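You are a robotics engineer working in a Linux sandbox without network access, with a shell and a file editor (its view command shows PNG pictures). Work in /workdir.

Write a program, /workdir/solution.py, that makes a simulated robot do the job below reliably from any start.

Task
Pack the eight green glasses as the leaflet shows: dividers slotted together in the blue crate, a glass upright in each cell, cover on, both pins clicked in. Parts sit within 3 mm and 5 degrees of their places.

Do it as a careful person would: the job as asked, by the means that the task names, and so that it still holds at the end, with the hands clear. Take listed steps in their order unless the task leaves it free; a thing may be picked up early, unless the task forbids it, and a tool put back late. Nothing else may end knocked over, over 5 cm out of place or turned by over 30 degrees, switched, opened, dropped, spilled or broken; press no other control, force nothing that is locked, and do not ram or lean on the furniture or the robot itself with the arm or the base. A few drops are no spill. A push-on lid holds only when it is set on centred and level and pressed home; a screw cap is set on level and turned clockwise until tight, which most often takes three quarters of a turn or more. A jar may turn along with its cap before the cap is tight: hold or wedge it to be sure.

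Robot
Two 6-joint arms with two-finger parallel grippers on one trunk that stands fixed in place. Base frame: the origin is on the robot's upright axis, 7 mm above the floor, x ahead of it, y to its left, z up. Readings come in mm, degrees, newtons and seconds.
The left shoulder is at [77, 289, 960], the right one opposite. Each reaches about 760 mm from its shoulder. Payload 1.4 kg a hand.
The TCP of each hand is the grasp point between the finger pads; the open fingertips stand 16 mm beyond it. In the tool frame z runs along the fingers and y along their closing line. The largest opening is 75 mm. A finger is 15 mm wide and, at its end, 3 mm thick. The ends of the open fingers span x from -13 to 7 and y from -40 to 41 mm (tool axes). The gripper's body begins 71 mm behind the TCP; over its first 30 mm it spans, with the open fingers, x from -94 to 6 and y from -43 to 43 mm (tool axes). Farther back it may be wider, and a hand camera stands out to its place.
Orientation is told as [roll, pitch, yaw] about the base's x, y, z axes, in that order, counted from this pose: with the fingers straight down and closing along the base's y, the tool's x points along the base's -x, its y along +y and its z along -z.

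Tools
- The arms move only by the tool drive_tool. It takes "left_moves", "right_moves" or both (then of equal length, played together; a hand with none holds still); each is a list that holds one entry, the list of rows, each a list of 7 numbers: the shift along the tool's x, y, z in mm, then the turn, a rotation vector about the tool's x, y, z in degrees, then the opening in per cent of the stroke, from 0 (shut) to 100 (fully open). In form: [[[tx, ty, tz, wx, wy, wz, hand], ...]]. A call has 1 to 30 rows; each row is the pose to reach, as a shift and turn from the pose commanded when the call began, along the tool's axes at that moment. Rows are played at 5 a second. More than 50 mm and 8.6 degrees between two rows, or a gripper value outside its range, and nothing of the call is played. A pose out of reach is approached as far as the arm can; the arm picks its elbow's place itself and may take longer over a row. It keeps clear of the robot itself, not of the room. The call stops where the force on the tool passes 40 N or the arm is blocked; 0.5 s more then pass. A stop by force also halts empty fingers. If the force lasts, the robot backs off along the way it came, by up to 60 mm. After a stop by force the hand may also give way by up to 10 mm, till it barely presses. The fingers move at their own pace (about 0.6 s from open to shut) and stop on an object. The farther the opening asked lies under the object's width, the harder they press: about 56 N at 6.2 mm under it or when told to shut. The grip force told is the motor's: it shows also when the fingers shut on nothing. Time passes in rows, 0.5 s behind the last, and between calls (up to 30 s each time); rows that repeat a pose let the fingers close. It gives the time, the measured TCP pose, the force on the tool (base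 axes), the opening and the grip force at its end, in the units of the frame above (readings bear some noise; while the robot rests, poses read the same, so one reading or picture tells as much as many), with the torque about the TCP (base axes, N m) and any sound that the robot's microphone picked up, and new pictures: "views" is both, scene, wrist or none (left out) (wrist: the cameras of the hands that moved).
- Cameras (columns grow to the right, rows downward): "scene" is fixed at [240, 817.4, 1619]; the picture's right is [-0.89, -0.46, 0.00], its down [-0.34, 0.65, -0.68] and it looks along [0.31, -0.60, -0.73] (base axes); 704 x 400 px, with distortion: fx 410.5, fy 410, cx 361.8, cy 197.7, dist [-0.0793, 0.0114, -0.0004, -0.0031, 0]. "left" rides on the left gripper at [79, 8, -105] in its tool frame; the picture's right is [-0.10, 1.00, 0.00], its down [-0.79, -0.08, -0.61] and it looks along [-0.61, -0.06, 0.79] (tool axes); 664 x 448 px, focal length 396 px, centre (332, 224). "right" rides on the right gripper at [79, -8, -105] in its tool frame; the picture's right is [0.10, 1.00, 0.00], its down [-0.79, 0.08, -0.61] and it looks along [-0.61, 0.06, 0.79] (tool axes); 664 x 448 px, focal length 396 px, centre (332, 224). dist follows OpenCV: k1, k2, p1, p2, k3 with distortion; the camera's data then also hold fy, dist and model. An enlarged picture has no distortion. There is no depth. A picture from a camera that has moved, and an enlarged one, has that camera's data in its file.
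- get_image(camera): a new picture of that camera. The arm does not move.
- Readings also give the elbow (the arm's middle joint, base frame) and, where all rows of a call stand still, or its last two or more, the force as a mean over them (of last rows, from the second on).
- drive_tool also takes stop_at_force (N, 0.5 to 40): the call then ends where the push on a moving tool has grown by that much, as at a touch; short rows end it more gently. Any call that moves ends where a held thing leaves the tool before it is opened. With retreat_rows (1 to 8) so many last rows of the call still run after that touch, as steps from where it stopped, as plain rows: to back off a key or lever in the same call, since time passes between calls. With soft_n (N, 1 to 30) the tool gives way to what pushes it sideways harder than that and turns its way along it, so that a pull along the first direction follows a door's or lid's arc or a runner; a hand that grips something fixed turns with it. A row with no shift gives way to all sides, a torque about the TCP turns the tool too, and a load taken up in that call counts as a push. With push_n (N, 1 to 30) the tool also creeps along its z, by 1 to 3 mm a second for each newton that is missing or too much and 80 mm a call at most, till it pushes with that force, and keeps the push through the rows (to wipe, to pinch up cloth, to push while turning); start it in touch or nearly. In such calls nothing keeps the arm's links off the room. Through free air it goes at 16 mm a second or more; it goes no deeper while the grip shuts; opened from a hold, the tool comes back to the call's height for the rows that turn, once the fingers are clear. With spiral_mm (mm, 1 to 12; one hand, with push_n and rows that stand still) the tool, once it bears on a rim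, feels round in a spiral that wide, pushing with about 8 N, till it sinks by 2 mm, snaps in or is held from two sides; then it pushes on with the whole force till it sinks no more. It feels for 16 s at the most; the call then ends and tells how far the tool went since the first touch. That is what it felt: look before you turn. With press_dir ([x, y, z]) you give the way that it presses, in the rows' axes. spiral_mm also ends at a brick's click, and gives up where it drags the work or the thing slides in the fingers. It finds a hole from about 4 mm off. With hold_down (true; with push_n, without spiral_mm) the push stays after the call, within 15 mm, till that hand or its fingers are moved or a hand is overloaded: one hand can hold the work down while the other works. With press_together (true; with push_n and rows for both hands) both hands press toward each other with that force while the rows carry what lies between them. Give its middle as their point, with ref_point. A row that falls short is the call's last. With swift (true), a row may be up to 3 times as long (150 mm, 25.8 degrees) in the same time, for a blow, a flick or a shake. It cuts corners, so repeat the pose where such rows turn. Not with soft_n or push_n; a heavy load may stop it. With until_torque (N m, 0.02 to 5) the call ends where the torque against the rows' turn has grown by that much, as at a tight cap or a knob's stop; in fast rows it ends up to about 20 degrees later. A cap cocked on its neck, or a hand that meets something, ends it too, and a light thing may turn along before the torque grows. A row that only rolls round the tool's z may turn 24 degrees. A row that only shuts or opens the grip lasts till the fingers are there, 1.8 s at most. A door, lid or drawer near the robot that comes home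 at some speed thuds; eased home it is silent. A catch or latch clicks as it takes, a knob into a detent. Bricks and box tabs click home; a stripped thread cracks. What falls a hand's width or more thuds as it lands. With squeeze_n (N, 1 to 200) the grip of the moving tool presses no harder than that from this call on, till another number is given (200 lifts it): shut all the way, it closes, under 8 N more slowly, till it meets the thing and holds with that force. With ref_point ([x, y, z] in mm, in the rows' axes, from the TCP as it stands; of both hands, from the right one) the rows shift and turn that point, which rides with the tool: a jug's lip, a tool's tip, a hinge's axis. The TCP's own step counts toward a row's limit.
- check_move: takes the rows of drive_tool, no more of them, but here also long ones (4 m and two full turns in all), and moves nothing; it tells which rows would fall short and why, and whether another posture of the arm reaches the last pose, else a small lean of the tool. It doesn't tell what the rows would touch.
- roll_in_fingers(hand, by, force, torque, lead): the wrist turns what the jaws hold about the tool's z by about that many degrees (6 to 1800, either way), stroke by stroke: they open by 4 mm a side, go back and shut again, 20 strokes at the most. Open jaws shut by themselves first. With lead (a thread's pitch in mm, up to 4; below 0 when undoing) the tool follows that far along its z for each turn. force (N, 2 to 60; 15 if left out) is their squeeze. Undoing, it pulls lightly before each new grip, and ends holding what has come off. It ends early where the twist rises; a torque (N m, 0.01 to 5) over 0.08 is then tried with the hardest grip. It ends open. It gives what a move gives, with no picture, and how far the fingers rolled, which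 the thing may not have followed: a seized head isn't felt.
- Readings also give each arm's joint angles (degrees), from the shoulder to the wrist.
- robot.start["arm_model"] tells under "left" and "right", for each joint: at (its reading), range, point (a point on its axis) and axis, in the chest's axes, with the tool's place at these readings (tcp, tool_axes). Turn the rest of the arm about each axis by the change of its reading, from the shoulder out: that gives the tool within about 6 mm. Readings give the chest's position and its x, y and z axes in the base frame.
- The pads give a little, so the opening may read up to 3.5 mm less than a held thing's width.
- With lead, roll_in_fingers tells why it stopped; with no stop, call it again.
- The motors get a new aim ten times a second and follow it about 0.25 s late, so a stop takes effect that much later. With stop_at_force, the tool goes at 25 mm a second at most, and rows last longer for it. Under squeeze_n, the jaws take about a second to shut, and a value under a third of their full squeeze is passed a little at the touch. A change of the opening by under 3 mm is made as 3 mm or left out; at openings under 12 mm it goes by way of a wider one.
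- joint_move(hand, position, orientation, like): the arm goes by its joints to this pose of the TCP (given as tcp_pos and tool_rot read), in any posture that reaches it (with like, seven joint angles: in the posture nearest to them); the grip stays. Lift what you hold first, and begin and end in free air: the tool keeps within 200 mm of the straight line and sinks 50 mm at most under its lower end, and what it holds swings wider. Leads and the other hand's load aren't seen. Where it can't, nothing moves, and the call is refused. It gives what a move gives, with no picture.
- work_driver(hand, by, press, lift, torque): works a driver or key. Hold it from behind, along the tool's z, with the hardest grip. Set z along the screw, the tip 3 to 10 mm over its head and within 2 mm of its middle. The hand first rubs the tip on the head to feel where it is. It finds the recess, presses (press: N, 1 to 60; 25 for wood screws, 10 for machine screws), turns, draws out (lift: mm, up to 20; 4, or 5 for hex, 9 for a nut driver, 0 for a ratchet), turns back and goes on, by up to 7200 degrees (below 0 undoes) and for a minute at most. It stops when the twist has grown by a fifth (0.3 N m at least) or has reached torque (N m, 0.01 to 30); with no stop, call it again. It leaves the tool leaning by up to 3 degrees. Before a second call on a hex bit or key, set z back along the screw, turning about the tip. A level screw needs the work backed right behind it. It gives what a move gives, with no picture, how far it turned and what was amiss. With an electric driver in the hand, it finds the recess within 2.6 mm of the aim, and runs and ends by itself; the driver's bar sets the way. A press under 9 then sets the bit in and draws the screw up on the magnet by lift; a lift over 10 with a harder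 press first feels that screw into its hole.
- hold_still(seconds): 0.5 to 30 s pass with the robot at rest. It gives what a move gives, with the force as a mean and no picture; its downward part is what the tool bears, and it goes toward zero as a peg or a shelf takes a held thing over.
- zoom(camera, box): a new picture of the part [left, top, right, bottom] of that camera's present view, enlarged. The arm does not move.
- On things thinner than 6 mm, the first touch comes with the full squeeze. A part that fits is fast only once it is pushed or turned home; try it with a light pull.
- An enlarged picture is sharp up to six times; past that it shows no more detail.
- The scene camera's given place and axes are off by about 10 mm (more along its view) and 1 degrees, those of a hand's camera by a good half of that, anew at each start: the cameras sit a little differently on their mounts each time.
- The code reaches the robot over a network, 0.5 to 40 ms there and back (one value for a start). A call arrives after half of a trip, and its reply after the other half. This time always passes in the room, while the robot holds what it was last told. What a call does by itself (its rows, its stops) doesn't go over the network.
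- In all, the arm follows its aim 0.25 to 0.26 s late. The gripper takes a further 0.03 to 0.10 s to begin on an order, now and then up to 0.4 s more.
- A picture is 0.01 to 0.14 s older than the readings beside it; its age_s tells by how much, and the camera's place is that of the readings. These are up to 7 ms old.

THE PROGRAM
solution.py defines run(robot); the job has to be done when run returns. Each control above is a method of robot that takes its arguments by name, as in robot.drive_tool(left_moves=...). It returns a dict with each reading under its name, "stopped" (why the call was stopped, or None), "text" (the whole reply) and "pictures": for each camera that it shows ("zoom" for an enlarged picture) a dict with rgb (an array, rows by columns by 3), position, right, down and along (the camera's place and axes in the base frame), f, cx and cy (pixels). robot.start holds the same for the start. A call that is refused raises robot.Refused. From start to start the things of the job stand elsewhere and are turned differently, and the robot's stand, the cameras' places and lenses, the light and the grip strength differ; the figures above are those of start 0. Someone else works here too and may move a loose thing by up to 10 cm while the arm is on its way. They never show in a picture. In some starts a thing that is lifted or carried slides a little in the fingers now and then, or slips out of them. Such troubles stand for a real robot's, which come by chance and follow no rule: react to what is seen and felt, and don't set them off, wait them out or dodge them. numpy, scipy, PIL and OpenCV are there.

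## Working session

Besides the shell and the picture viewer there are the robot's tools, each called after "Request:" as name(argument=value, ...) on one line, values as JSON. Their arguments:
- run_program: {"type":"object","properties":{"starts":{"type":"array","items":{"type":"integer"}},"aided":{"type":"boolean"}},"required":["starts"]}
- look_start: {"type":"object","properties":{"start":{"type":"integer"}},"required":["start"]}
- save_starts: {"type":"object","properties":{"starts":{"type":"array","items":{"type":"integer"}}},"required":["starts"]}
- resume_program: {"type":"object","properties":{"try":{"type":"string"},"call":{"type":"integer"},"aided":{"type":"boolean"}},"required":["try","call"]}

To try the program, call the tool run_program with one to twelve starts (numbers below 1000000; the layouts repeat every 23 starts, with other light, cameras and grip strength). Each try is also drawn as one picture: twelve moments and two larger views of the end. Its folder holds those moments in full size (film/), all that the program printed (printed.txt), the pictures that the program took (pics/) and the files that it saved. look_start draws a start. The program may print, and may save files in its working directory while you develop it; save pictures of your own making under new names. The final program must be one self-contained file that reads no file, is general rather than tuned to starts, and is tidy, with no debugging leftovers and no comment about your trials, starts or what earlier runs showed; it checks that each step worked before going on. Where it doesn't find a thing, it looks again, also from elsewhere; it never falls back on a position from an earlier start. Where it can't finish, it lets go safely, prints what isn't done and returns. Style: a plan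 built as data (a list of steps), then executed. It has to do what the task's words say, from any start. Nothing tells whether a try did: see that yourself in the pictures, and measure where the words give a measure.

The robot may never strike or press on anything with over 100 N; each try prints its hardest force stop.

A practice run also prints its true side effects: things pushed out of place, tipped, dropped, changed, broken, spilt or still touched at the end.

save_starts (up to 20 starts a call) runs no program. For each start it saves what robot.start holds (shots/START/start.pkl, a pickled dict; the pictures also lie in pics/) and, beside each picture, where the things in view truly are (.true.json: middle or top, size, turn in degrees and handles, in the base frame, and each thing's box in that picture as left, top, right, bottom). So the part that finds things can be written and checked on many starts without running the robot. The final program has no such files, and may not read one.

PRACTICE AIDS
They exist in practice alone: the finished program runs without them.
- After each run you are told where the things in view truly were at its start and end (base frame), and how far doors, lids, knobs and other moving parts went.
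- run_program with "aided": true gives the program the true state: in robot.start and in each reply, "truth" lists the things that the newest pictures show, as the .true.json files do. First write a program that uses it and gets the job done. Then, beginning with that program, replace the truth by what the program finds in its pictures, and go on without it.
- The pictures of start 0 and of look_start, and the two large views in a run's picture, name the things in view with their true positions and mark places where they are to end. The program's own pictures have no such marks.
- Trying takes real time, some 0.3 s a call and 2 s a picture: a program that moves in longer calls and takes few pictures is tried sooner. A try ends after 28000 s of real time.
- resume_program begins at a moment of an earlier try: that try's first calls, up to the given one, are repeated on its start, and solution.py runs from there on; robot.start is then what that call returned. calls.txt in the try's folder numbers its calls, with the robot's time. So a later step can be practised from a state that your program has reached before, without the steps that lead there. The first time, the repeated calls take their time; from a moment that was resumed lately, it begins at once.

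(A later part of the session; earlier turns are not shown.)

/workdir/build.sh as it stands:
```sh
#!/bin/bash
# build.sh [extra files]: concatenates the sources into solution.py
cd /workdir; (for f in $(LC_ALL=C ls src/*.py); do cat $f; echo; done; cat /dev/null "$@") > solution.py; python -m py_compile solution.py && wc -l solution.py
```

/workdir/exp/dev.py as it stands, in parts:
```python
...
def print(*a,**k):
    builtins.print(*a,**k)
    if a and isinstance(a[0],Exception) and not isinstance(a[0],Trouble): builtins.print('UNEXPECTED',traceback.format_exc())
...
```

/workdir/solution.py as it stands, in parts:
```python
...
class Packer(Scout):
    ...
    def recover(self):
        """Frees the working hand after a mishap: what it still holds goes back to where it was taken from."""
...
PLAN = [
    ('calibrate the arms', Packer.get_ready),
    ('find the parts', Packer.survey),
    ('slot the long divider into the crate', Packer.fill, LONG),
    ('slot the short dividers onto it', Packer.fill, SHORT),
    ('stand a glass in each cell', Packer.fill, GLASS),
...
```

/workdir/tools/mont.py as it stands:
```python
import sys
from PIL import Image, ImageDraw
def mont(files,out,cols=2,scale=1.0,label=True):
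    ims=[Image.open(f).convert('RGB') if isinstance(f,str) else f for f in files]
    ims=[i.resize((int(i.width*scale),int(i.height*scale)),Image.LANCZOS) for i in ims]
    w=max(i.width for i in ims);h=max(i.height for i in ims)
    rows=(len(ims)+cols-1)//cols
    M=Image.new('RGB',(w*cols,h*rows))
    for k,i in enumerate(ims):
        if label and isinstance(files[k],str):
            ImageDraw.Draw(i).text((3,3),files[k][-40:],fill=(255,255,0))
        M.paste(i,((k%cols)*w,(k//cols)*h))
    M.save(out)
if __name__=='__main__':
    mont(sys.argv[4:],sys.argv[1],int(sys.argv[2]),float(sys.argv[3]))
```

View /workdir/view/a.png

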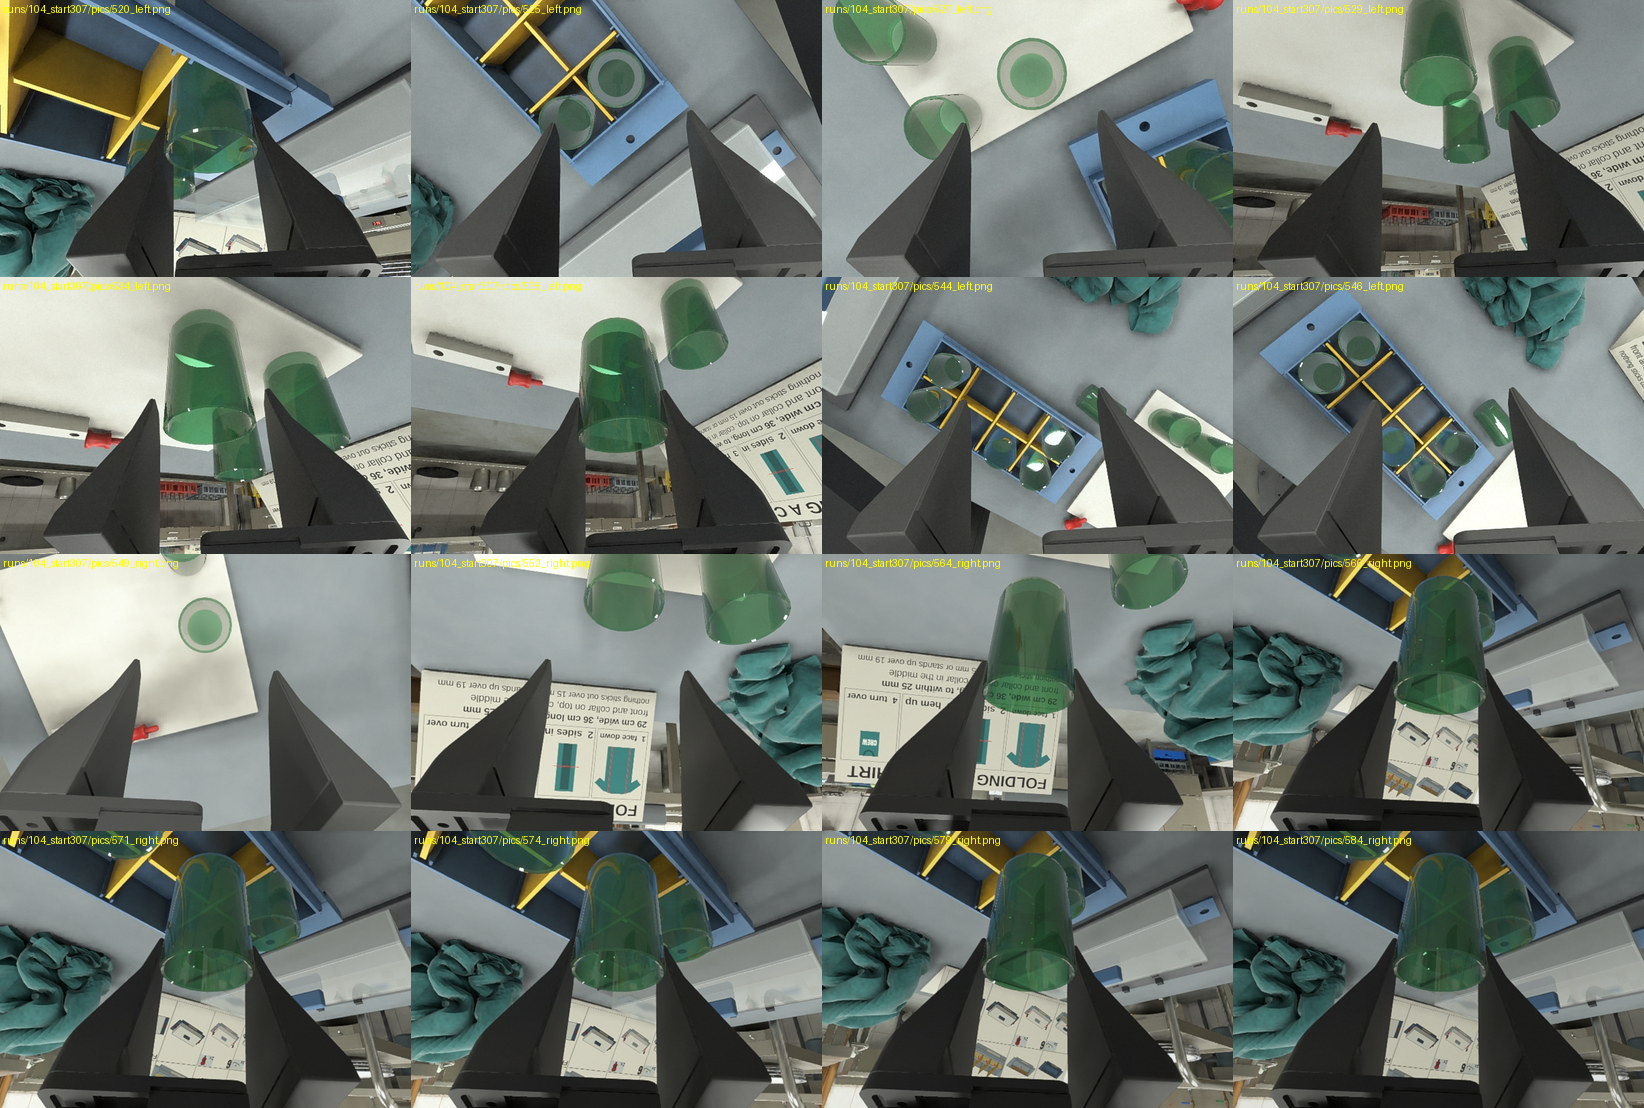

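```bash
cd /workdir && P=runs/104_start307/pics; python3 tools/mont.py view/a.png 4 0.62 $(for k in 589 594 602 609 617 630 632 634 647 649 659 669 672 677 684 688; do echo $P/${k}_right.png; done)
```

```text
(no output)
```

View /workdir/view/a.png

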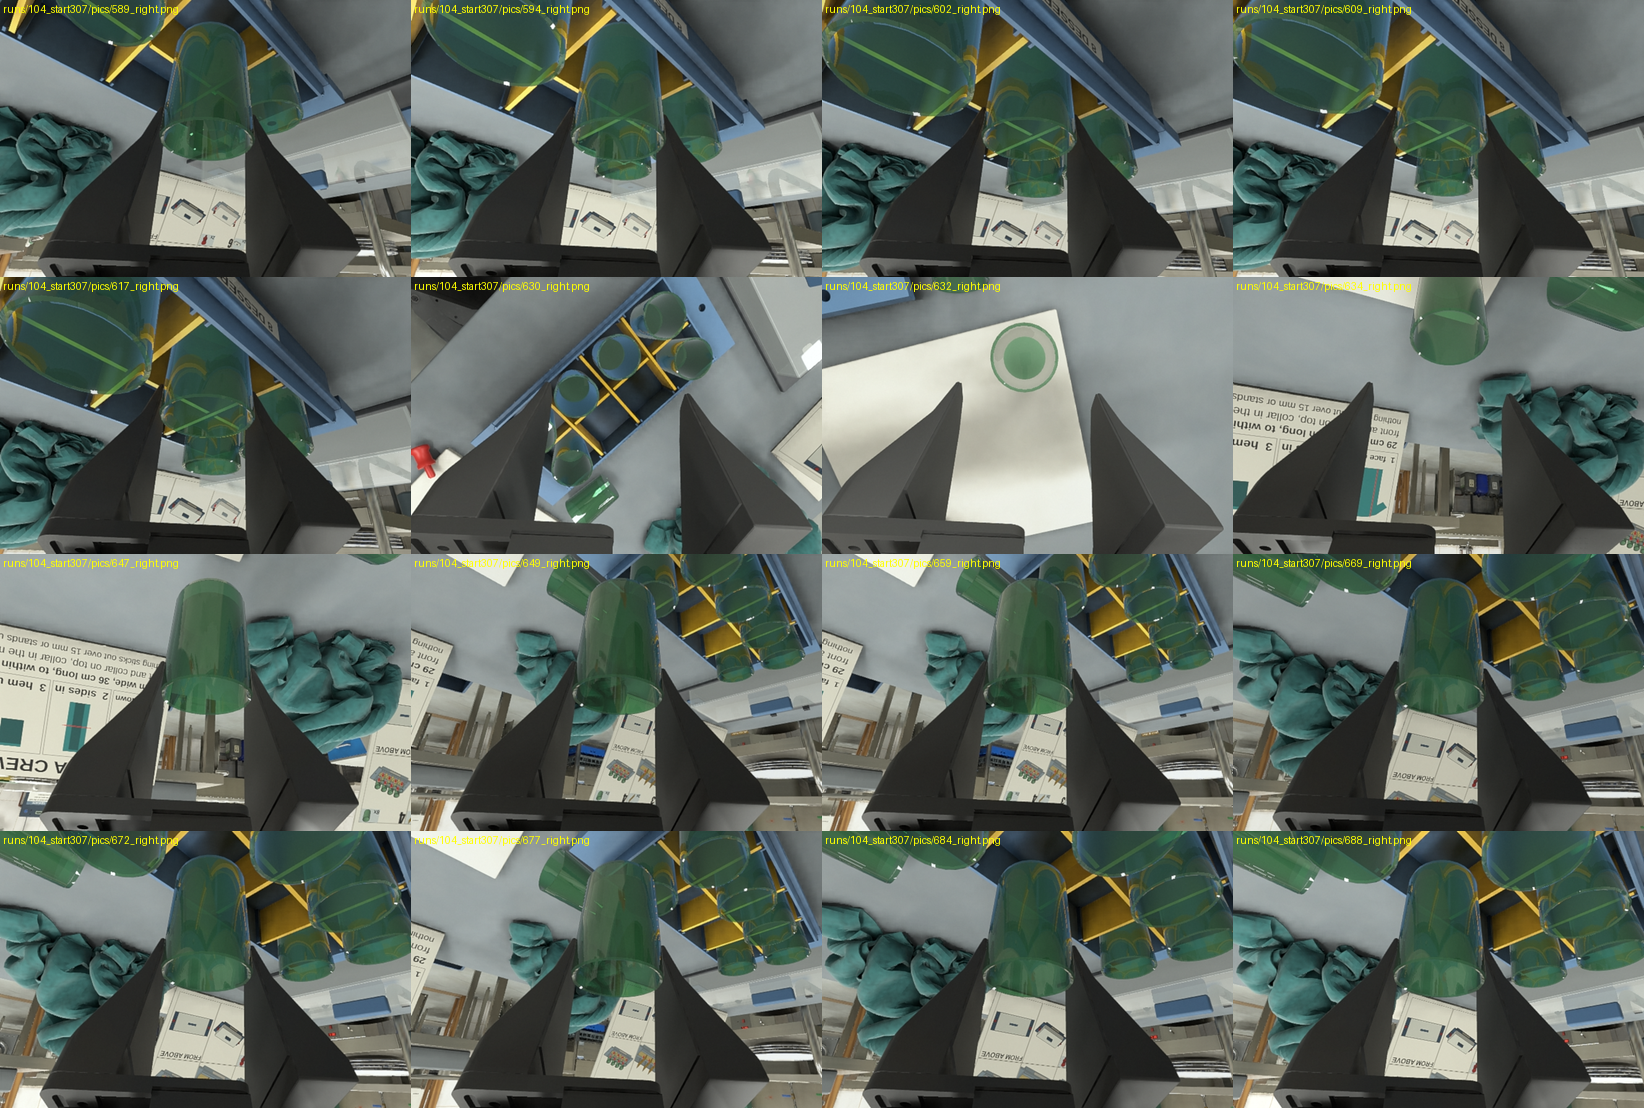

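```bash
cd /workdir && cat src/d_arm.py
```

```text
# ---------------------------------------------------------------- one arm

class Trouble(Exception):
    """A step did not go as planned."""


STIFFNESS = np.radians([80.0, 80.0, 80.0, 10.0, 10.0, 10.0])  # N m per degree
FRICTION = np.array([0.24, 0.33, 0.22, 0.16, 0.18, 0.18])  # degrees by which each joint trails its command
PLAY = 0.14  # degrees to either side by which the first joint's motor turns before the arm follows
# What makes the hand lie elsewhere than it is read: the foot's shift and tilt, the joints' offsets,
# the sag of three joints under their load, the first joint's play and the fingers' seat.
USUAL_ERRORS = np.r_[np.zeros(11), 0.03, 0.05, 0.25, -1.0, np.zeros(6)]
ERROR_SPREAD = np.r_[[5.0] * 3, [0.6] * 2, [1.0] * 3, [3.0] * 3, 0.02, 0.03, 0.15, 0.25, [1.0] * 3, [0.4] * 3]
Sighting = namedtuple('Sighting', 'joints lag crate weight')


def weight_torques(hand, joints):
    """The arm's own weight on shoulder, elbow and wrist, in N m."""
    _, at, axes = chain(hand, joints)
    places = np.array([(at[1] + at[2]) / 2, (at[2] + at[3]) / 2, 0.25 * at[3] + 0.75 * at[4] - 55 * axes[4],
                       at[4] + 55 * axes[5]])
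    weights = np.array([1.47, 0.98, 0.47, 1.1]) * 0.00981
    out = np.array([axes[1, 1], -axes[1, 0], 0.0])
    return np.array([weights[k:] @ (places[k:] - at[k + 1]) @ out for k in range(3)])


def true_pose(hand, joints, lag, errors):
    true = joints + errors[5:11] + np.clip(lag, -0.35, 0.35) * np.r_[errors[14], [-0.08] * 5]
    true[1:4] += errors[11:14] * weight_torques(hand, joints)
    foot = pose(ARM_FOOT[hand] + errors[:3], turn((errors[3], errors[4], 0))) @ pose(-ARM_FOOT[hand])
    return foot @ forward(hand, true) @ nudge(errors[15:])


def camera_pose(data):
    left, _, right = np.linalg.svd(np.array([data['right'], data['down'], data['along']]).T)
    return pose(data['position'], left @ right)


def eased(length):
    """Shares of a way that is `length` full rows long, with a gentle start and end."""
    steps = np.r_[0.4, np.ones(max(0, math.ceil(length - 1.1))), 0.5, 0.2] if length > 0.6 else np.ones(1)
    return np.cumsum(steps) / steps.sum()


class Arm:
    """Moves one hand to true poses in the room and takes its pictures."""

    def __init__(self, robot, hand):
        self.robot, self.hand = robot, hand
        self.errors, self.room = USUAL_ERRORS.copy(), np.eye(4)
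        self.heard, self.bearing = '', 0.0
        self.read(robot.start)
        self.aim, self.opening = self.reading, self.width
        self.told_mount = inverse(self.reading) @ camera_pose(robot.start['pictures'][hand])
        self.mount = self.told_mount
        self.greys = []
        self.held = None
        self.grasp = self.hold = np.eye(4)  # the held thing's pose in the hand: as last seen well, and as last seen

    def read(self, reply):
        self.reading = pose(reply[self.hand + '_tcp_pos'], axes_of(reply[self.hand + '_tool_rot']))
        self.width = reply[self.hand + '_gripper_width']
        self.posture = reply[self.hand + '_joint angles']
        self.heard += reply.get('text', '')
        self.bearing = np.clip(self.bearing, self.joints[0] - PLAY, self.joints[0] + PLAY)

    @property
    def joints(self):
        return backward(self.hand, self.reading)[0]

    @property
    def lag(self):
        """How far the first joint trails its motor, and the other motors their commands."""
        joints = self.joints
        return np.r_[joints[0] - self.bearing, backward(self.hand, self.aim)[0][1:] - joints[1:]]

    @property
    def tool(self):
        return self.room @ true_pose(self.hand, self.joints, self.lag, self.errors)

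    @property
    def holding(self):
        return self.held is not None and self.width > 0.4 * self.held.kind.widths.min()

    def tool_at(self, joints):
        return self.room @ true_pose(self.hand, joints, np.zeros(6), self.errors)

    def reach(self, tools):
        """Roughly the joints for many true poses, and the room left to the arm's limits."""
        foot = self.room @ pose(ARM_FOOT[self.hand] + self.errors[:3], turn((*self.errors[3:5], 0)))
        offsets = self.errors[5:11] + np.r_[0, self.errors[11:14] * [10, 5, 0.5], 0, 0]
        return backward(self.hand, pose(ARM_FOOT[self.hand]) @ inverse(foot) @ tools, offsets)

    def joints_for(self, goal):
        joints = self.reach(goal)[0]
        for _ in range(3):
            joints = joints + self.reach(goal)[0] - self.reach(self.tool_at(joints))[0]
        return joints

    def relax(self):
        """Commands the pose at which the hand is; after that the commanded pose is known exactly."""
        self.aim = self.reading
        with contextlib.suppress(self.robot.Refused):
            self.read(self.robot.joint_move(hand=self.hand, position=self.aim[:3, 3].tolist(),
                                            orientation=rpy_of(self.aim).tolist(), like=list(self.posture)))

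    def play(self, aims, **options):
        """Commands these poses, one to a row."""
        path = [self.aim]
        for aim in aims:
            start, step = path[-1], difference(path[-1], aim)
            parts = max(1, math.ceil(max(np.linalg.norm(step[:3]) / 48, np.linalg.norm(step[3:]) / 8.3)))
            path += [start @ nudge(step * (k + 1) / parts) for k in range(parts)]
        opening = float(np.clip(100 * self.opening / STROKE, 0, 100))
        for first in range(1, len(path), 30):
            rows = [difference(self.aim, aim).tolist() + [opening] for aim in path[first:first + 30]]
            reply = self.robot.drive_tool(**{self.hand + '_moves': [rows]}, **options)
            self.read(reply)
            self.aim = path[first:first + 30][-1]
            if reply['stopped'] or 'out of reach' in reply['text']:
                self.relax()
                if reply['stopped']:
                    raise Trouble(f'the {self.hand} arm was stopped: {reply["stopped"]}')
                break

    def give(self, joints, force, point=(0, 0, 0)):
        """How far the commands must lead the joints for this point of the tool to exert that force."""
        tool, at, axes = chain(self.hand, joints)
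        return np.cross(axes, apply(tool, point) - at) @ force / 1000 / STIFFNESS

    def follow(self, way, **options):
        if self.held:
            middle = apply(self.hold, self.held.kind.middle)
            way = [joints + self.give(joints, UP * self.held.kind.weight, middle) for joints in way]
        self.play([forward(self.hand, joints) for joints in way], **options)

    def slide(self, goal, pace=12.0):
        """Goes straight to a true pose, `pace` mm a row, leading each joint by its friction."""
        start = self.tool
        step = difference(start, goal)
        length = max(np.linalg.norm(step[:3]) / pace, np.linalg.norm(step[3:]) / 5)
        way = np.array([self.joints_for(start @ nudge(step * share)) for share in (0, *eased(length))])
        self.follow(way[1:] + np.clip((way[1:] - way[0]) / 0.1, -1, 1) * FRICTION)

    def misses(self, goal):
        """How far the hand, or each point of what it holds, is from where it would be at this pose."""
        points = apply(self.hold, self.held.kind.hull) if self.held else [(0, 0, 10)]
        return apply(goal, points) - apply(self.tool, points)

    def near(self, goal, within):
        misses = self.misses(goal)
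        return np.hypot(*misses.T[:2]).max() < within and abs(misses[:, 2].mean()) < 1.5 * within

    def settle(self, goal, within=0.8, pace=12.0):
        """Goes to a true pose in free air until it is that near to it."""
        extra = np.zeros(3)
        for attempt in range(7):
            if self.near(goal, within + 0.08 * attempt):
                break
            extra += 0.4 * np.clip(self.misses(goal).mean(0), -3, 3) * (attempt > 0)
            self.slide(pose(extra) @ goal, pace)

    def home_in(self, see_goal, within):
        """Looks and corrects until a picture shows the hand at the goal that `see_goal` finds in it."""
        for attempt in range(4):
            goal = see_goal(self.picture())
            if self.near(goal, within * (1.2 + 0.3 * attempt)):
                break
            self.settle(goal, within)
            if not self.near(goal, within + 2):  # something is in the way
                break

    def press(self, force, over=None):
        """Presses straight down with about this force, where the hand is or else right over that pose."""
        joints = self.joints if over is None else self.joints_for(shift(z=(self.tool - over)[2, 3]) @ over)
        lead = self.give(joints, -UP * force, (0, 0, 10))
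        start, end = backward(self.hand, self.aim)[0], joints + lead + np.clip(lead, -FRICTION, FRICTION)
        self.follow([start + (end - start) * share for share in (*eased(abs(end - start).max() / 1.2), 1)])

    def grip(self, width, **options):
        rows = 2 + int(abs(width - self.width) / 20)
        self.opening = width
        self.play([self.aim] * rows, **options)

    def picture(self):
        data = self.robot.get_image(camera=self.hand)['pictures'][self.hand]
        self.reading = camera_pose(data) @ inverse(self.told_mount)
        picture = Picture(data, self.tool @ self.mount, 1)
        picture.hide([apply(self.tool, hull) for hull in gripper_hulls(self.width)])
        grey = picture.rgb[-130:, 100:-100][picture.clear[-130:, 100:-100] == 0] + 1.0  # the gripper
        self.greys.append(np.median(grey / grey.mean(1, keepdims=True), 0))
        picture.gains = np.float32(1 / np.median(self.greys, 0))
        return picture

    def find_fingers(self):
        """Learns from the open fingers' outline how the camera sits on the hand."""
        picture = self.picture()
        picture.eye, picture.clear[:] = self.told_mount, 1
        edges = finger_edges(self.width)
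        for offset in sorted(lattice(*box(15, 15, -10, 10), 5), key=np.linalg.norm):
            guess = pose(self.told_mount[:3, :3] @ (offset * [1, 1, 2]))
            found = fit([picture], lambda eye: edges, guess, (8, 8, 8, 0.3, 0.3, 0.3), (16, 10, 6, 3, 2))
            if found.share > 0.82:
                self.mount = inverse(found.frame) @ self.told_mount
                return True
        return False

    def sighting(self, seen, spread):
        """A record of the crate's pose in the camera's frame, from where the arm is now."""
        spread = spread * 0.5 + np.diag([0.3, 0.3, 0.3, 0.06, 0.06, 0.06]) ** 2
        return Sighting(self.joints, self.lag, self.mount @ seen, np.linalg.cholesky(np.linalg.inv(spread)).T)

    def calibrate(self, sightings):
        """Finds the arm's errors with which all sightings show one level crate; gives it and their misses."""
        def seen(errors):
            return [true_pose(self.hand, s.joints, s.lag, errors) @ s.crate for s in sightings]

        first = levelled(seen(self.errors)[-1])

        def crate(x):
            return first @ nudge([*x[-4:-1], 0, 0, x[-1]])

        def misses(x):
            return [difference(facing(crate(x), frame), frame) for frame in seen(USUAL_ERRORS + x[:-4] * ERROR_SPREAD)]

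        def cost(x):
            return np.concatenate([s.weight @ miss for s, miss in zip(sightings, misses(x))] + [x[:-4]])

        def lengths(costs):
            return np.linalg.norm(costs[:6 * len(sightings)].reshape(-1, 6), axis=1)

        x = np.r_[(self.errors - USUAL_ERRORS) / ERROR_SPREAD, np.zeros(4)]
        for robust in (False, False, True, True):
            now = cost(x)
            slopes = np.array([(cost(x + step) - now) / 0.01 for step in 0.01 * np.eye(len(x))]).T
            trust = np.ones(len(now))
            if robust:
                trust[:6 * len(sightings)] = np.repeat(1 / np.hypot(1, lengths(now) / 5), 6)
            x -= np.linalg.lstsq(slopes * trust[:, None], now * trust, rcond=None)[0]
        self.errors = USUAL_ERRORS + x[:-4] * ERROR_SPREAD
        return crate(x), lengths(cost(x))
```

```bash
cd /workdir && cat src/c_vision.py
```

```text
# ---------------------------------------------------------------- pictures

Fit = namedtuple('Fit', 'frame share count spread')


class Picture:
    """A white-balanced picture from a hand's camera, whose pose in the room is `eye`."""

    def __init__(self, data, eye, gains):
        self.rgb = np.asarray(data['rgb'])
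        self.focal, self.centre = data['f'], np.array([data['cx'], data['cy']]) - 0.5
        self.eye, self.gains = eye, np.float32(gains)
        self.clear = np.zeros(self.rgb.shape[:2], np.uint8)
        self.clear[3:-3, 3:-3] = 1

    def project(self, points):
        seen = apply(inverse(self.eye), points)
        return seen[..., :2] / np.maximum(seen[..., 2:], 5.0) * self.focal + self.centre

    def rays(self, pixels):
        flat = (np.asarray(pixels, float) - self.centre) / self.focal
        return unit(np.concatenate([flat, np.ones_like(flat[..., :1])], -1) @ self.eye[:3, :3].T)

    def hide(self, hulls, margin=5):
        """Marks what lies behind these convex bodies as not seen."""
        for hull in hulls:
            outline = cv2.convexHull(np.round(self.project(hull)).astype(np.int32))
            cv2.fillConvexPoly(self.clear, outline, 0)
            cv2.polylines(self.clear, [outline], True, 0, 2 * margin)

    def without(self, hulls):
        other = copy.copy(self)
        other.clear = self.clear.copy()
        other.hide(hulls)
        return other

    def scale(self, point):
        """Pixels to a millimetre at this point."""
        return self.focal / max(np.linalg.norm(point - self.eye[:3, 3]), 60)

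    def sees(self, points):
        return sample(self.clear, self.project(points), cv2.INTER_NEAREST) > 0

    def colours(self, pixels):
        """Red, green, blue and the glasses' tint at these pixels."""
        rgb = sample(as_float(self), pixels)
        red, green, blue = np.moveaxis(np.log(rgb + 10), -1, 0)
        return np.concatenate([rgb, 200 * np.clip(green - np.maximum(red, (red + blue) / 2), 0, 1)[..., None]], -1)


@lru_cache(maxsize=6)
def as_float(picture):
    return picture.rgb * picture.gains


@lru_cache(maxsize=40)
def mask(picture, colour):
    """Where the picture has this colour."""
    red, green, blue = cv2.split(cv2.log(cv2.GaussianBlur(as_float(picture), (0, 0), 0.8) + 10))
    if colour == 'blue':
        found = (blue - red > 0.33) & (blue - green > 0.13)
    elif colour == 'pale blue':
        found = (blue - red > 0.18) & (blue > green)
    elif colour == 'yellow':
        found = (green - blue > 0.36) & (red - green > -0.09) & (red - green < 0.45)
    elif colour == 'red':
        found = (red - green > 0.5) & (green - blue < 0.3)
    elif colour == 'teal':
        found = (green - red > 0.3) & (green - blue < 0.35 * (green - red)) & (blue - green < 0.1)
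    else:
        found = (green - red > 0.1) & (green - (red + blue) / 2 > 0.09) & (green - blue > 0.35 * (green - red))
    return found.astype(np.uint8)


def sample(image, pixels, how=cv2.INTER_LINEAR):
    pixels = np.asarray(pixels, np.float32)
    if not pixels.size:
        return np.zeros(pixels.shape[:-1] + image.shape[2:], image.dtype)
    rows = pixels.reshape(len(pixels) if pixels.ndim > 2 else 1, -1, 2)
    return cv2.remap(image, rows, None, how).reshape(pixels.shape[:-1] + image.shape[2:])


def seek_edges(picture, shape, frame, reach):
    """Looks across each visible edge of the shape for that edge in the picture.

    Gives the points whose edge was found, its pixel, normal and cue there, and how many were sought.
    """
    edges = shape(apply(inverse(frame), picture.eye[:3, 3]))
    edges = keep(edges, picture.sees(apply(frame, edges.points)))
    if len(edges.cue) < 4:
        return None
    pixels = picture.project(apply(frame, edges.points))
    along = unit(picture.project(apply(frame, edges.points + 0.1 * edges.along)) - pixels)
    normal = along[:, ::-1] * [-1, 1]
    normal[((picture.project(apply(frame, edges.points + 0.1 * edges.side)) - pixels) * normal).sum(1) < 0] *= -1
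    rim = int(np.clip(3.6 * picture.focal / np.linalg.norm(apply(frame, edges.points[0]) - picture.eye[:3, 3]), 4, 14))
    offsets = np.arange(-round(2 * reach) - rim, round(2 * reach) + rim + 1) / 2
    spots = pixels[:, None] + normal[:, None] * offsets[:, None]
    profile = sum(picture.colours(spots + k * along[:, None]) for k in (-1.2, 0, 1.2)) / 3

    level = profile[..., :3].mean((1, 2), keepdims=True) + 1
    profile[..., :3] = (profile[..., :3] / level) ** 2.2 * level / 2.2  # blur is even only in linear light

    def moved(by):
        return profile[:, rim + by:profile.shape[1] - rim + by]

    step = moved(2) - moved(-2)
    strength = np.einsum('nmc,nc->nm', step, CUE_WEIGHTS[edges.cue])
    strength[edges.cue == ANY] = np.linalg.norm(step[edges.cue == ANY, :, :3], axis=2)
    if RIM in edges.cue:
        core = np.mean([moved(k) for k in range(-(rim // 3), rim // 3 + 1)], 0)
        strength[edges.cue == RIM] = (core - (moved(rim) + moved(-rim)) / 2)[edges.cue == RIM, :, 3]
    offsets = offsets[rim:-rim]
    middle = strength[:, 1:-1]
    peaks = (middle >= strength[:, :-2]) & (middle > strength[:, 2:]) & (middle > 7)
    outside = moved(-4)[:, 1:-1]  # a silhouette hardly has the thing's own colour there
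    peaks &= (edges.cue != RED)[:, None] | (outside[..., 0] < 3 * outside[..., 1])
    merit = np.sqrt(np.where(peaks, middle, 0)) * np.exp(-0.5 * (offsets[1:-1] / reach) ** 2)
    merit /= 1 + (edges.cue == YELLOW)[:, None] * (np.maximum(outside @ CUE_WEIGHTS[YELLOW], 0) / 15) ** 2
    found = np.flatnonzero(peaks.any(1))
    best = merit[found].argmax(1) + 1
    before, top, after = (strength[found, best + k] for k in (-1, 0, 1))
    offset = offsets[best] + 0.25 * (before - after) / (before - 2 * top + after)
    return (edges.points[found], pixels[found] + normal[found] * offset[:, None], normal[found],
            edges.cue[found], len(pixels))


def nudge(change):
    return pose(change[:3], turn(change[3:]))


def difference(frame, other):
    """Shift and turn that lead from one frame to the other, in the first one's axes."""
    step = inverse(frame) @ other
    return np.r_[step[:3, 3], np.degrees(cv2.Rodrigues(step[:3, :3])[0].ravel())]


def misfit(picture, frame, points, pixels, normal):
    """How far the edges lie from where they were found, and how that changes with the frame."""
    local = inverse(picture.eye) @ frame
    seen = apply(local, points)
    scale = picture.focal / seen[:, 2:]
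    error = ((pixels - seen[:, :2] * scale - picture.centre) * normal).sum(1)
    slope = np.c_[normal, -(normal * seen[:, :2]).sum(1) / seen[:, 2]] * scale @ local[:3, :3]
    return error, np.c_[slope, np.radians(np.cross(points, slope))]


def fit(pictures, shape, guess, freedom, reaches=(12, 7, 4, 2.5), start=None):
    """Moves the shape onto its edges in the pictures; `freedom` is how far the guess may be off."""
    frame = guess if start is None else start
    prior = np.diag(1 / np.square([*freedom, 0.25]))  # the last unknown is how far edges bleed, in pixels
    for reach in reaches:
        found = [(p, seek_edges(p, shape, frame, reach)) for p in pictures]
        found = [(p, edges) for p, edges in found if edges]
        if not found:
            return Fit(guess, 0.0, 0, np.linalg.inv(prior)[:6, :6])
        signed, bleed = np.concatenate([edges[3] != ANY for _, edges in found]), 0.0
        for _ in range(4):
            error, slope = map(np.concatenate, zip(*(misfit(p, frame, *edges[:3]) for p, edges in found)))
            slope, left = np.c_[slope, signed], error - bleed * signed
            weighted = slope.T / (1 + (3 * left / reach) ** 2) ** 2 * (2.5 / reach) ** 2
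            spread = np.linalg.inv(weighted @ slope + prior)
            *change, bleed = spread @ (weighted @ error - prior @ np.r_[difference(guess, frame), 0])
            frame = frame @ nudge(change)
    count = int((abs(left) < 0.4 * reach).sum())
    return Fit(frame, count / sum(edges[4] for _, edges in found), count, spread[:6, :6])


def refit(picture, shape, guess, slack, freedom, jumps=(), margin=0.06):
    """Fits a shape whose edges may be `slack` mm from the guess; a jump away from it has to gain by the margin."""
    reach = max(slack * picture.scale(guess[:3, 3]), 4)
    reaches = np.geomspace(reach, 2.5, 2 + int(2 * math.log(reach / 2.5)))
    first = fit([picture], shape, guess, freedom, reaches)
    others = [fit([picture], shape, guess @ jump, freedom, reaches) for jump in jumps if first.share < 0.97 - margin]
    better = [other for other in others if other.share > first.share + margin and other.count > first.count]
    return max(better, key=lambda found: found.share, default=first)
```

```bash
cd /workdir && cp -r src /tmp/src_104 && cp solution.py /tmp/solution_104.py && cat > /tmp/x.py <<'E'
def perform(packer, action, *arguments):
    mishaps = 0
    for _ in range(36):
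        try:
            if mishaps: packer.recover()
            if action(packer, *arguments): return True
            mishaps = 0
        except Exception as trouble:
            print(trouble); mishaps += 1
            if 'does not go' in str(trouble) or 'no hand can' in str(trouble): raise SystemError('stop here')
    return False
del PLAN[5:]
E
./build.sh exp/dev.py /tmp/x.py
```

```text
2560 solution.py
```

Request:
run_program(starts=[302,307], aided=true)

```text
start 302: the program ran to its end; ended at 649 s after 506 calls; force stops 0; side effects: none; picture: runs/105_start302/film.png
truly, at the start (base frame, mm): blue glass crate middle [387.0, 21.0, 760.0], turned 82.0 degrees; long divider middle [383.0, 391.0, 765.0], turned 7.0 degrees; short divider middle [453.0, 442.0, 765.0], turned 7.0 degrees; short divider middle [304.0, 425.0, 765.0], turned 7.0 degrees; short divider middle [374.0, 475.0, 765.0], turned 7.0 degrees; green dessert glass middle [551.0, -202.0, 778.0], turned -85.0 degrees; green dessert glass middle [576.0, -270.0, 778.0], turned 175.0 degrees; green dessert glass middle [619.0, -353.0, 775.0], turned -62.0 degrees; green dessert glass middle [471.0, -209.0, 778.0], turned -85.0 degrees; green dessert glass middle [477.0, -288.0, 778.0], turned -85.0 degrees; green dessert glass middle [484.0, -368.0, 778.0], turned -85.0 degrees; green dessert glass middle [391.0, -215.0, 778.0], turned -85.0 degrees; green dessert glass middle [358.0, -302.0, 778.0], turned -29.0 degrees; clear crate cover middle [394.0, 296.0, 778.0], turned 7.0 degrees; red locking pin middle [550.0, -349.0, 755.0], turned 12.0 degrees; red locking pin middle [348.0, -406.0, 755.0], turned -136.0 degrees
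truly, at the end (base frame, mm): blue glass crate middle [387.0, 21.0, 760.0], turned 82.0 degrees; long divider middle [387.0, 22.0, 761.0], turned -98.0 degrees; short divider middle [387.0, 21.0, 761.0], turned -9.0 degrees; short divider middle [396.0, 85.0, 761.0], turned -9.0 degrees; short divider middle [377.0, -42.0, 761.0], turned -9.0 degrees; green dessert glass middle [421.0, 49.0, 774.0], turned -63.0 degrees; green dessert glass middle [371.0, 120.0, 774.0], turned -153.0 degrees; green dessert glass middle [430.0, 112.0, 774.0], turned -26.0 degrees; green dessert glass middle [412.0, -14.0, 774.0], turned -64.0 degrees; green dessert glass middle [362.0, 57.0, 774.0], turned -43.0 degrees; green dessert glass middle [352.0, -5.0, 774.0], turned -45.0 degrees; green dessert glass middle [343.0, -69.0, 774.0], turned -65.0 degrees; green dessert glass middle [403.0, -77.0, 774.0], turned -79.0 degrees; clear crate cover middle [394.0, 296.0, 778.0], turned 7.0 degrees; red locking pin middle [550.0, -349.0, 755.0], turned 12.0 degrees; red locking pin middle [348.0, -406.0, 755.0], turned -136.0 degrees

start 307: the program ran to its end; ended at 844 s after 603 calls; force stops 0; side effects: dessert glass is still touched; picture: runs/105_start307/film.png
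truly, at the start (base frame, mm): blue glass crate middle [398.0, 163.0, 758.0], turned 7.0 degrees; long divider middle [318.0, 539.0, 763.0], turned 11.0 degrees; short divider middle [383.0, 594.0, 763.0], turned 11.0 degrees; short divider middle [236.0, 565.0, 763.0], turned 11.0 degrees; short divider middle [302.0, 621.0, 763.0], turned 11.0 degrees; green dessert glass middle [554.0, -34.0, 776.0], turned -75.0 degrees; green dessert glass middle [574.0, -111.0, 776.0], turned -75.0 degrees; green dessert glass middle [563.0, -221.0, 776.0], turned 131.0 degrees; green dessert glass middle [476.0, -54.0, 776.0], turned -75.0 degrees; green dessert glass middle [497.0, -131.0, 776.0], turned -75.0 degrees; green dessert glass middle [427.0, -145.0, 776.0], turned -39.0 degrees; green dessert glass middle [399.0, -74.0, 776.0], turned -75.0 degrees; green dessert glass middle [333.0, -150.0, 773.0], turned -106.0 degrees; clear crate cover middle [337.0, 444.0, 776.0], turned 11.0 degrees; red locking pin middle [496.0, -237.0, 753.0], turned -58.0 degrees; red locking pin middle [323.0, -79.0, 751.0], turned -140.0 degrees
truly, at the end (base frame, mm): blue glass crate middle [375.0, 164.0, 758.0], turned -84.0 degrees; long divider middle [374.0, 164.0, 759.0], turned -84.0 degrees; short divider middle [380.0, 100.0, 759.0], turned 5.0 degrees; short divider middle [374.0, 164.0, 759.0], turned 6.0 degrees; short divider middle [368.0, 227.0, 759.0], turned 5.0 degrees; green dessert glass middle [554.0, -34.0, 776.0], turned -75.0 degrees; green dessert glass middle [342.0, 197.0, 811.0], turned -45.0 degrees; green dessert glass middle [413.0, 70.0, 772.0], turned 165.0 degrees; green dessert glass middle [401.0, 198.0, 772.0], turned -72.0 degrees;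 green dessert glass middle [348.0, 129.0, 772.0], turned -52.0 degrees; green dessert glass middle [355.0, 65.0, 772.0], turned -14.0 degrees; green dessert glass middle [395.0, 262.0, 772.0], turned 14.0 degrees; green dessert glass middle [336.0, 256.0, 772.0], turned 0.0 degrees; clear crate cover middle [337.0, 444.0, 776.0], turned 11.0 degrees; red locking pin middle [496.0, -237.0, 753.0], turned -58.0 degrees; red locking pin middle [322.0, -82.0, 751.0], turned -124.0 degrees
SystemError: stop here
```

```bash
cd /workdir && grep -n "TEXT\|TAKE\|CARRY\|offer\|insert" runs/105_start307/out.txt | tail -32 | cut -c1-170; tail -75 runs/105_start307/out.txt | grep -v "see_held" | cut -c1-150
```

```text
154:[271 417s p91] CARRY glass 7 call 271 cpu 44
156:[274 427s p92] TAKE left glass [393.3 -80.9 779. ] tilt 0 lean 15 cost 1.2 grip 14
177:[298 456s p100] offer -> True (0, 0, 0) 1.1
180:[303 463s p101] insert -> TRUE [array([0.6, 0.1, 0. , 0. ])]
181:[303 463s p101] CARRY glass 6 call 303 cpu 45
183:[306 470s p102] TAKE right glass [ 492.2 -138.3  779.3] tilt 0 lean 15 cost 1.0 grip 14
204:[333 502s p110] offer -> True (0, 0, 0) 0.3
207:[338 509s p111] insert -> TRUE [array([0.1, 0.5, 0. , 0. ])]
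208:[338 509s p111] CARRY glass 5 call 338 cpu 47
210:[340 513s p112] TAKE right glass [ 557.1 -231.3  779.8] tilt 0 lean 20 cost 1.2 grip 15
231:[366 544s p120] offer -> True (0, 0, 0) 2.0
234:[371 552s p121] insert -> TRUE [array([ 1.6, -1. ,  0. ,  0. ])]
235:[371 552s p121] CARRY glass 4 call 371 cpu 48
237:[375 565s p122] TAKE left glass [ 326.7 -155.3  777.3] tilt 19 lean 10 cost 1.6 grip 15
258:[400 598s p130] offer -> True (0, 0, 0) 0.8
261:[405 606s p131] insert -> TRUE [array([-0.6,  0.9,  0. ,  0. ])]
262:[405 606s p131] CARRY glass 3 call 405 cpu 50
264:[407 608s p132] TAKE left glass [470.7 -60.7 778.8] tilt 0 lean 25 cost 1.5 grip 16
286:[438 645s p141] offer -> True (0, 0, 0) 0.5
289:[443 652s p142] insert -> TRUE [array([ 0.9, -0.6,  0. ,  0. ])]
290:[443 652s p142] CARRY glass 2 call 443 cpu 52
292:[446 662s p143] TAKE right glass [ 572.7 -116.8  780.7] tilt 0 lean 25 cost 1.7 grip 16
310:[476 701s p150] offer -> False (0, 0, 0) 14.3
320:[493 722s p153] offer -> False (0, 0, 0) 14.0
333:[518 748s p157] offer -> False [0. 0. 0.] 14.8
343:[534 766s p160] offer -> False [-2.5 -0.  -0. ] 13.8
353:[550 784s p163] offer -> False [2.5 0.  0. ] 13.4
366:[570 807s p167] offer -> False [0 0 0] 13.8
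376:[586 825s p170] offer -> False [ 0 -2  0] 14.2
386:[602 843s p173] offer -> False [0 2 0] 13.3
398:    self.insert(arm, seat @ kind.twins[move.goal_twin], move)
402:  File "solution.py", line 2236, in insert
[537 769s p161]   fit see_crate 0.95 177 [-0.   0.1  0.   0.  -0.  -0. ]
[540 771s p162]   fit see_crate 0.95 191 [ 0.2 -0.  -0.4 -0.1 -0.  -0. ]
[543 774s p163]   fit see_crate 0.89 158 [-0.   0.4  0.5  0.   0.1 -0.1]
[550 784s p163] offer -> False [2.5 0.  0. ] 13.4
[553 787s p164]   fit see_crate 0.95 161 [-0.5 -0.9  0.3  0.  -0.1  0. ]
[557 792s p165]   fit see_crate 0.95 188 [ 0.6  1.  -0.3  0.   0.  -0.1]
[560 794s p166]   fit see_crate 0.95 190 [-0.  -0.3 -0.1  0.  -0.   0.1]
[563 797s p167]   fit see_crate 0.91 160 [ 0.  -0.   0.2 -0.   0.1  0. ]
[570 807s p167] offer -> False [0 0 0] 13.8
[573 810s p168]   fit see_crate 0.95 180 [-0.4  0.4  0.5  0.1  0.  -0. ]
[576 812s p169]   fit see_crate 0.95 200 [ 0.4 -0.2 -0.6 -0.  -0.1 -0. ]
[579 816s p170]   fit see_crate 0.91 168 [-0.1 -0.4 -0.3 -0.   0.1  0.1]
[586 825s p170] offer -> False [ 0 -2  0] 14.2
[589 828s p171]   fit see_crate 0.95 180 [-1.2 -0.4  0.3 -0.   0.1  0. ]
[592 830s p172]   fit see_crate 0.97 196 [ 0.2 -0.1 -0.2  0.  -0.1  0. ]
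[595 833s p173]   fit see_crate 0.92 160 [ 0.2 -0.2  0.3 -0.   0.  -0. ]
[602 843s p173] offer -> False [0 2 0] 13.3
the glass does not go into its seat
Traceback (most recent call last):
  File "solution.py", line 2554, in perform
    if action(packer, *arguments): return True
       ~~~~~~^^^^^^^^^^^^^^^^^^^^
  File "solution.py", line 2360, in fill
    self.carry(kind)
    ~~~~~~~~~~^^^^^^
  File "solution.py", line 2493, in new
    r=old(self,*a,**k)
  File "solution.py", line 2327, in carry
    self.insert(arm, seat @ kind.twins[move.goal_twin], move)
    ~~~~~~~~~~~^^^^^^^^^^^^^^^^^^^^^^^^^^^^^^^^^^^^^^^^^^^^^^
  File "solution.py", line 2493, in new
    r=old(self,*a,**k)
  File "solution.py", line 2236, in insert
    raise Trouble(f'the {thing.kind.name} does not go into its seat')
<run_path>.Trouble: the glass does not go into its seat

During handling of the above exception, another exception occurred:

Traceback (most recent call last):
  File "solution.py", line 2545, in run
    try: (globals().get('experiment') or _run)(Rec(robot))
         ~~~~~~~~~~~~~~~~~~~~~~~~~~~~~~~~~~~~~^^^^^^^^^^^^
  File "solution.py", line 2429, in run
    if not perform(packer, *step):
           ~~~~~~~^^^^^^^^^^^^^^^
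  File "solution.py", line 2558, in perform
    if 'does not go' in str(trouble) or 'no hand can' in str(trouble): raise SystemError('stop here')
                                                                       ^^^^^^^^^^^^^^^^^^^^^^^^^^^^^^
SystemError: stop here
[603 844s p173] cpu 58
```

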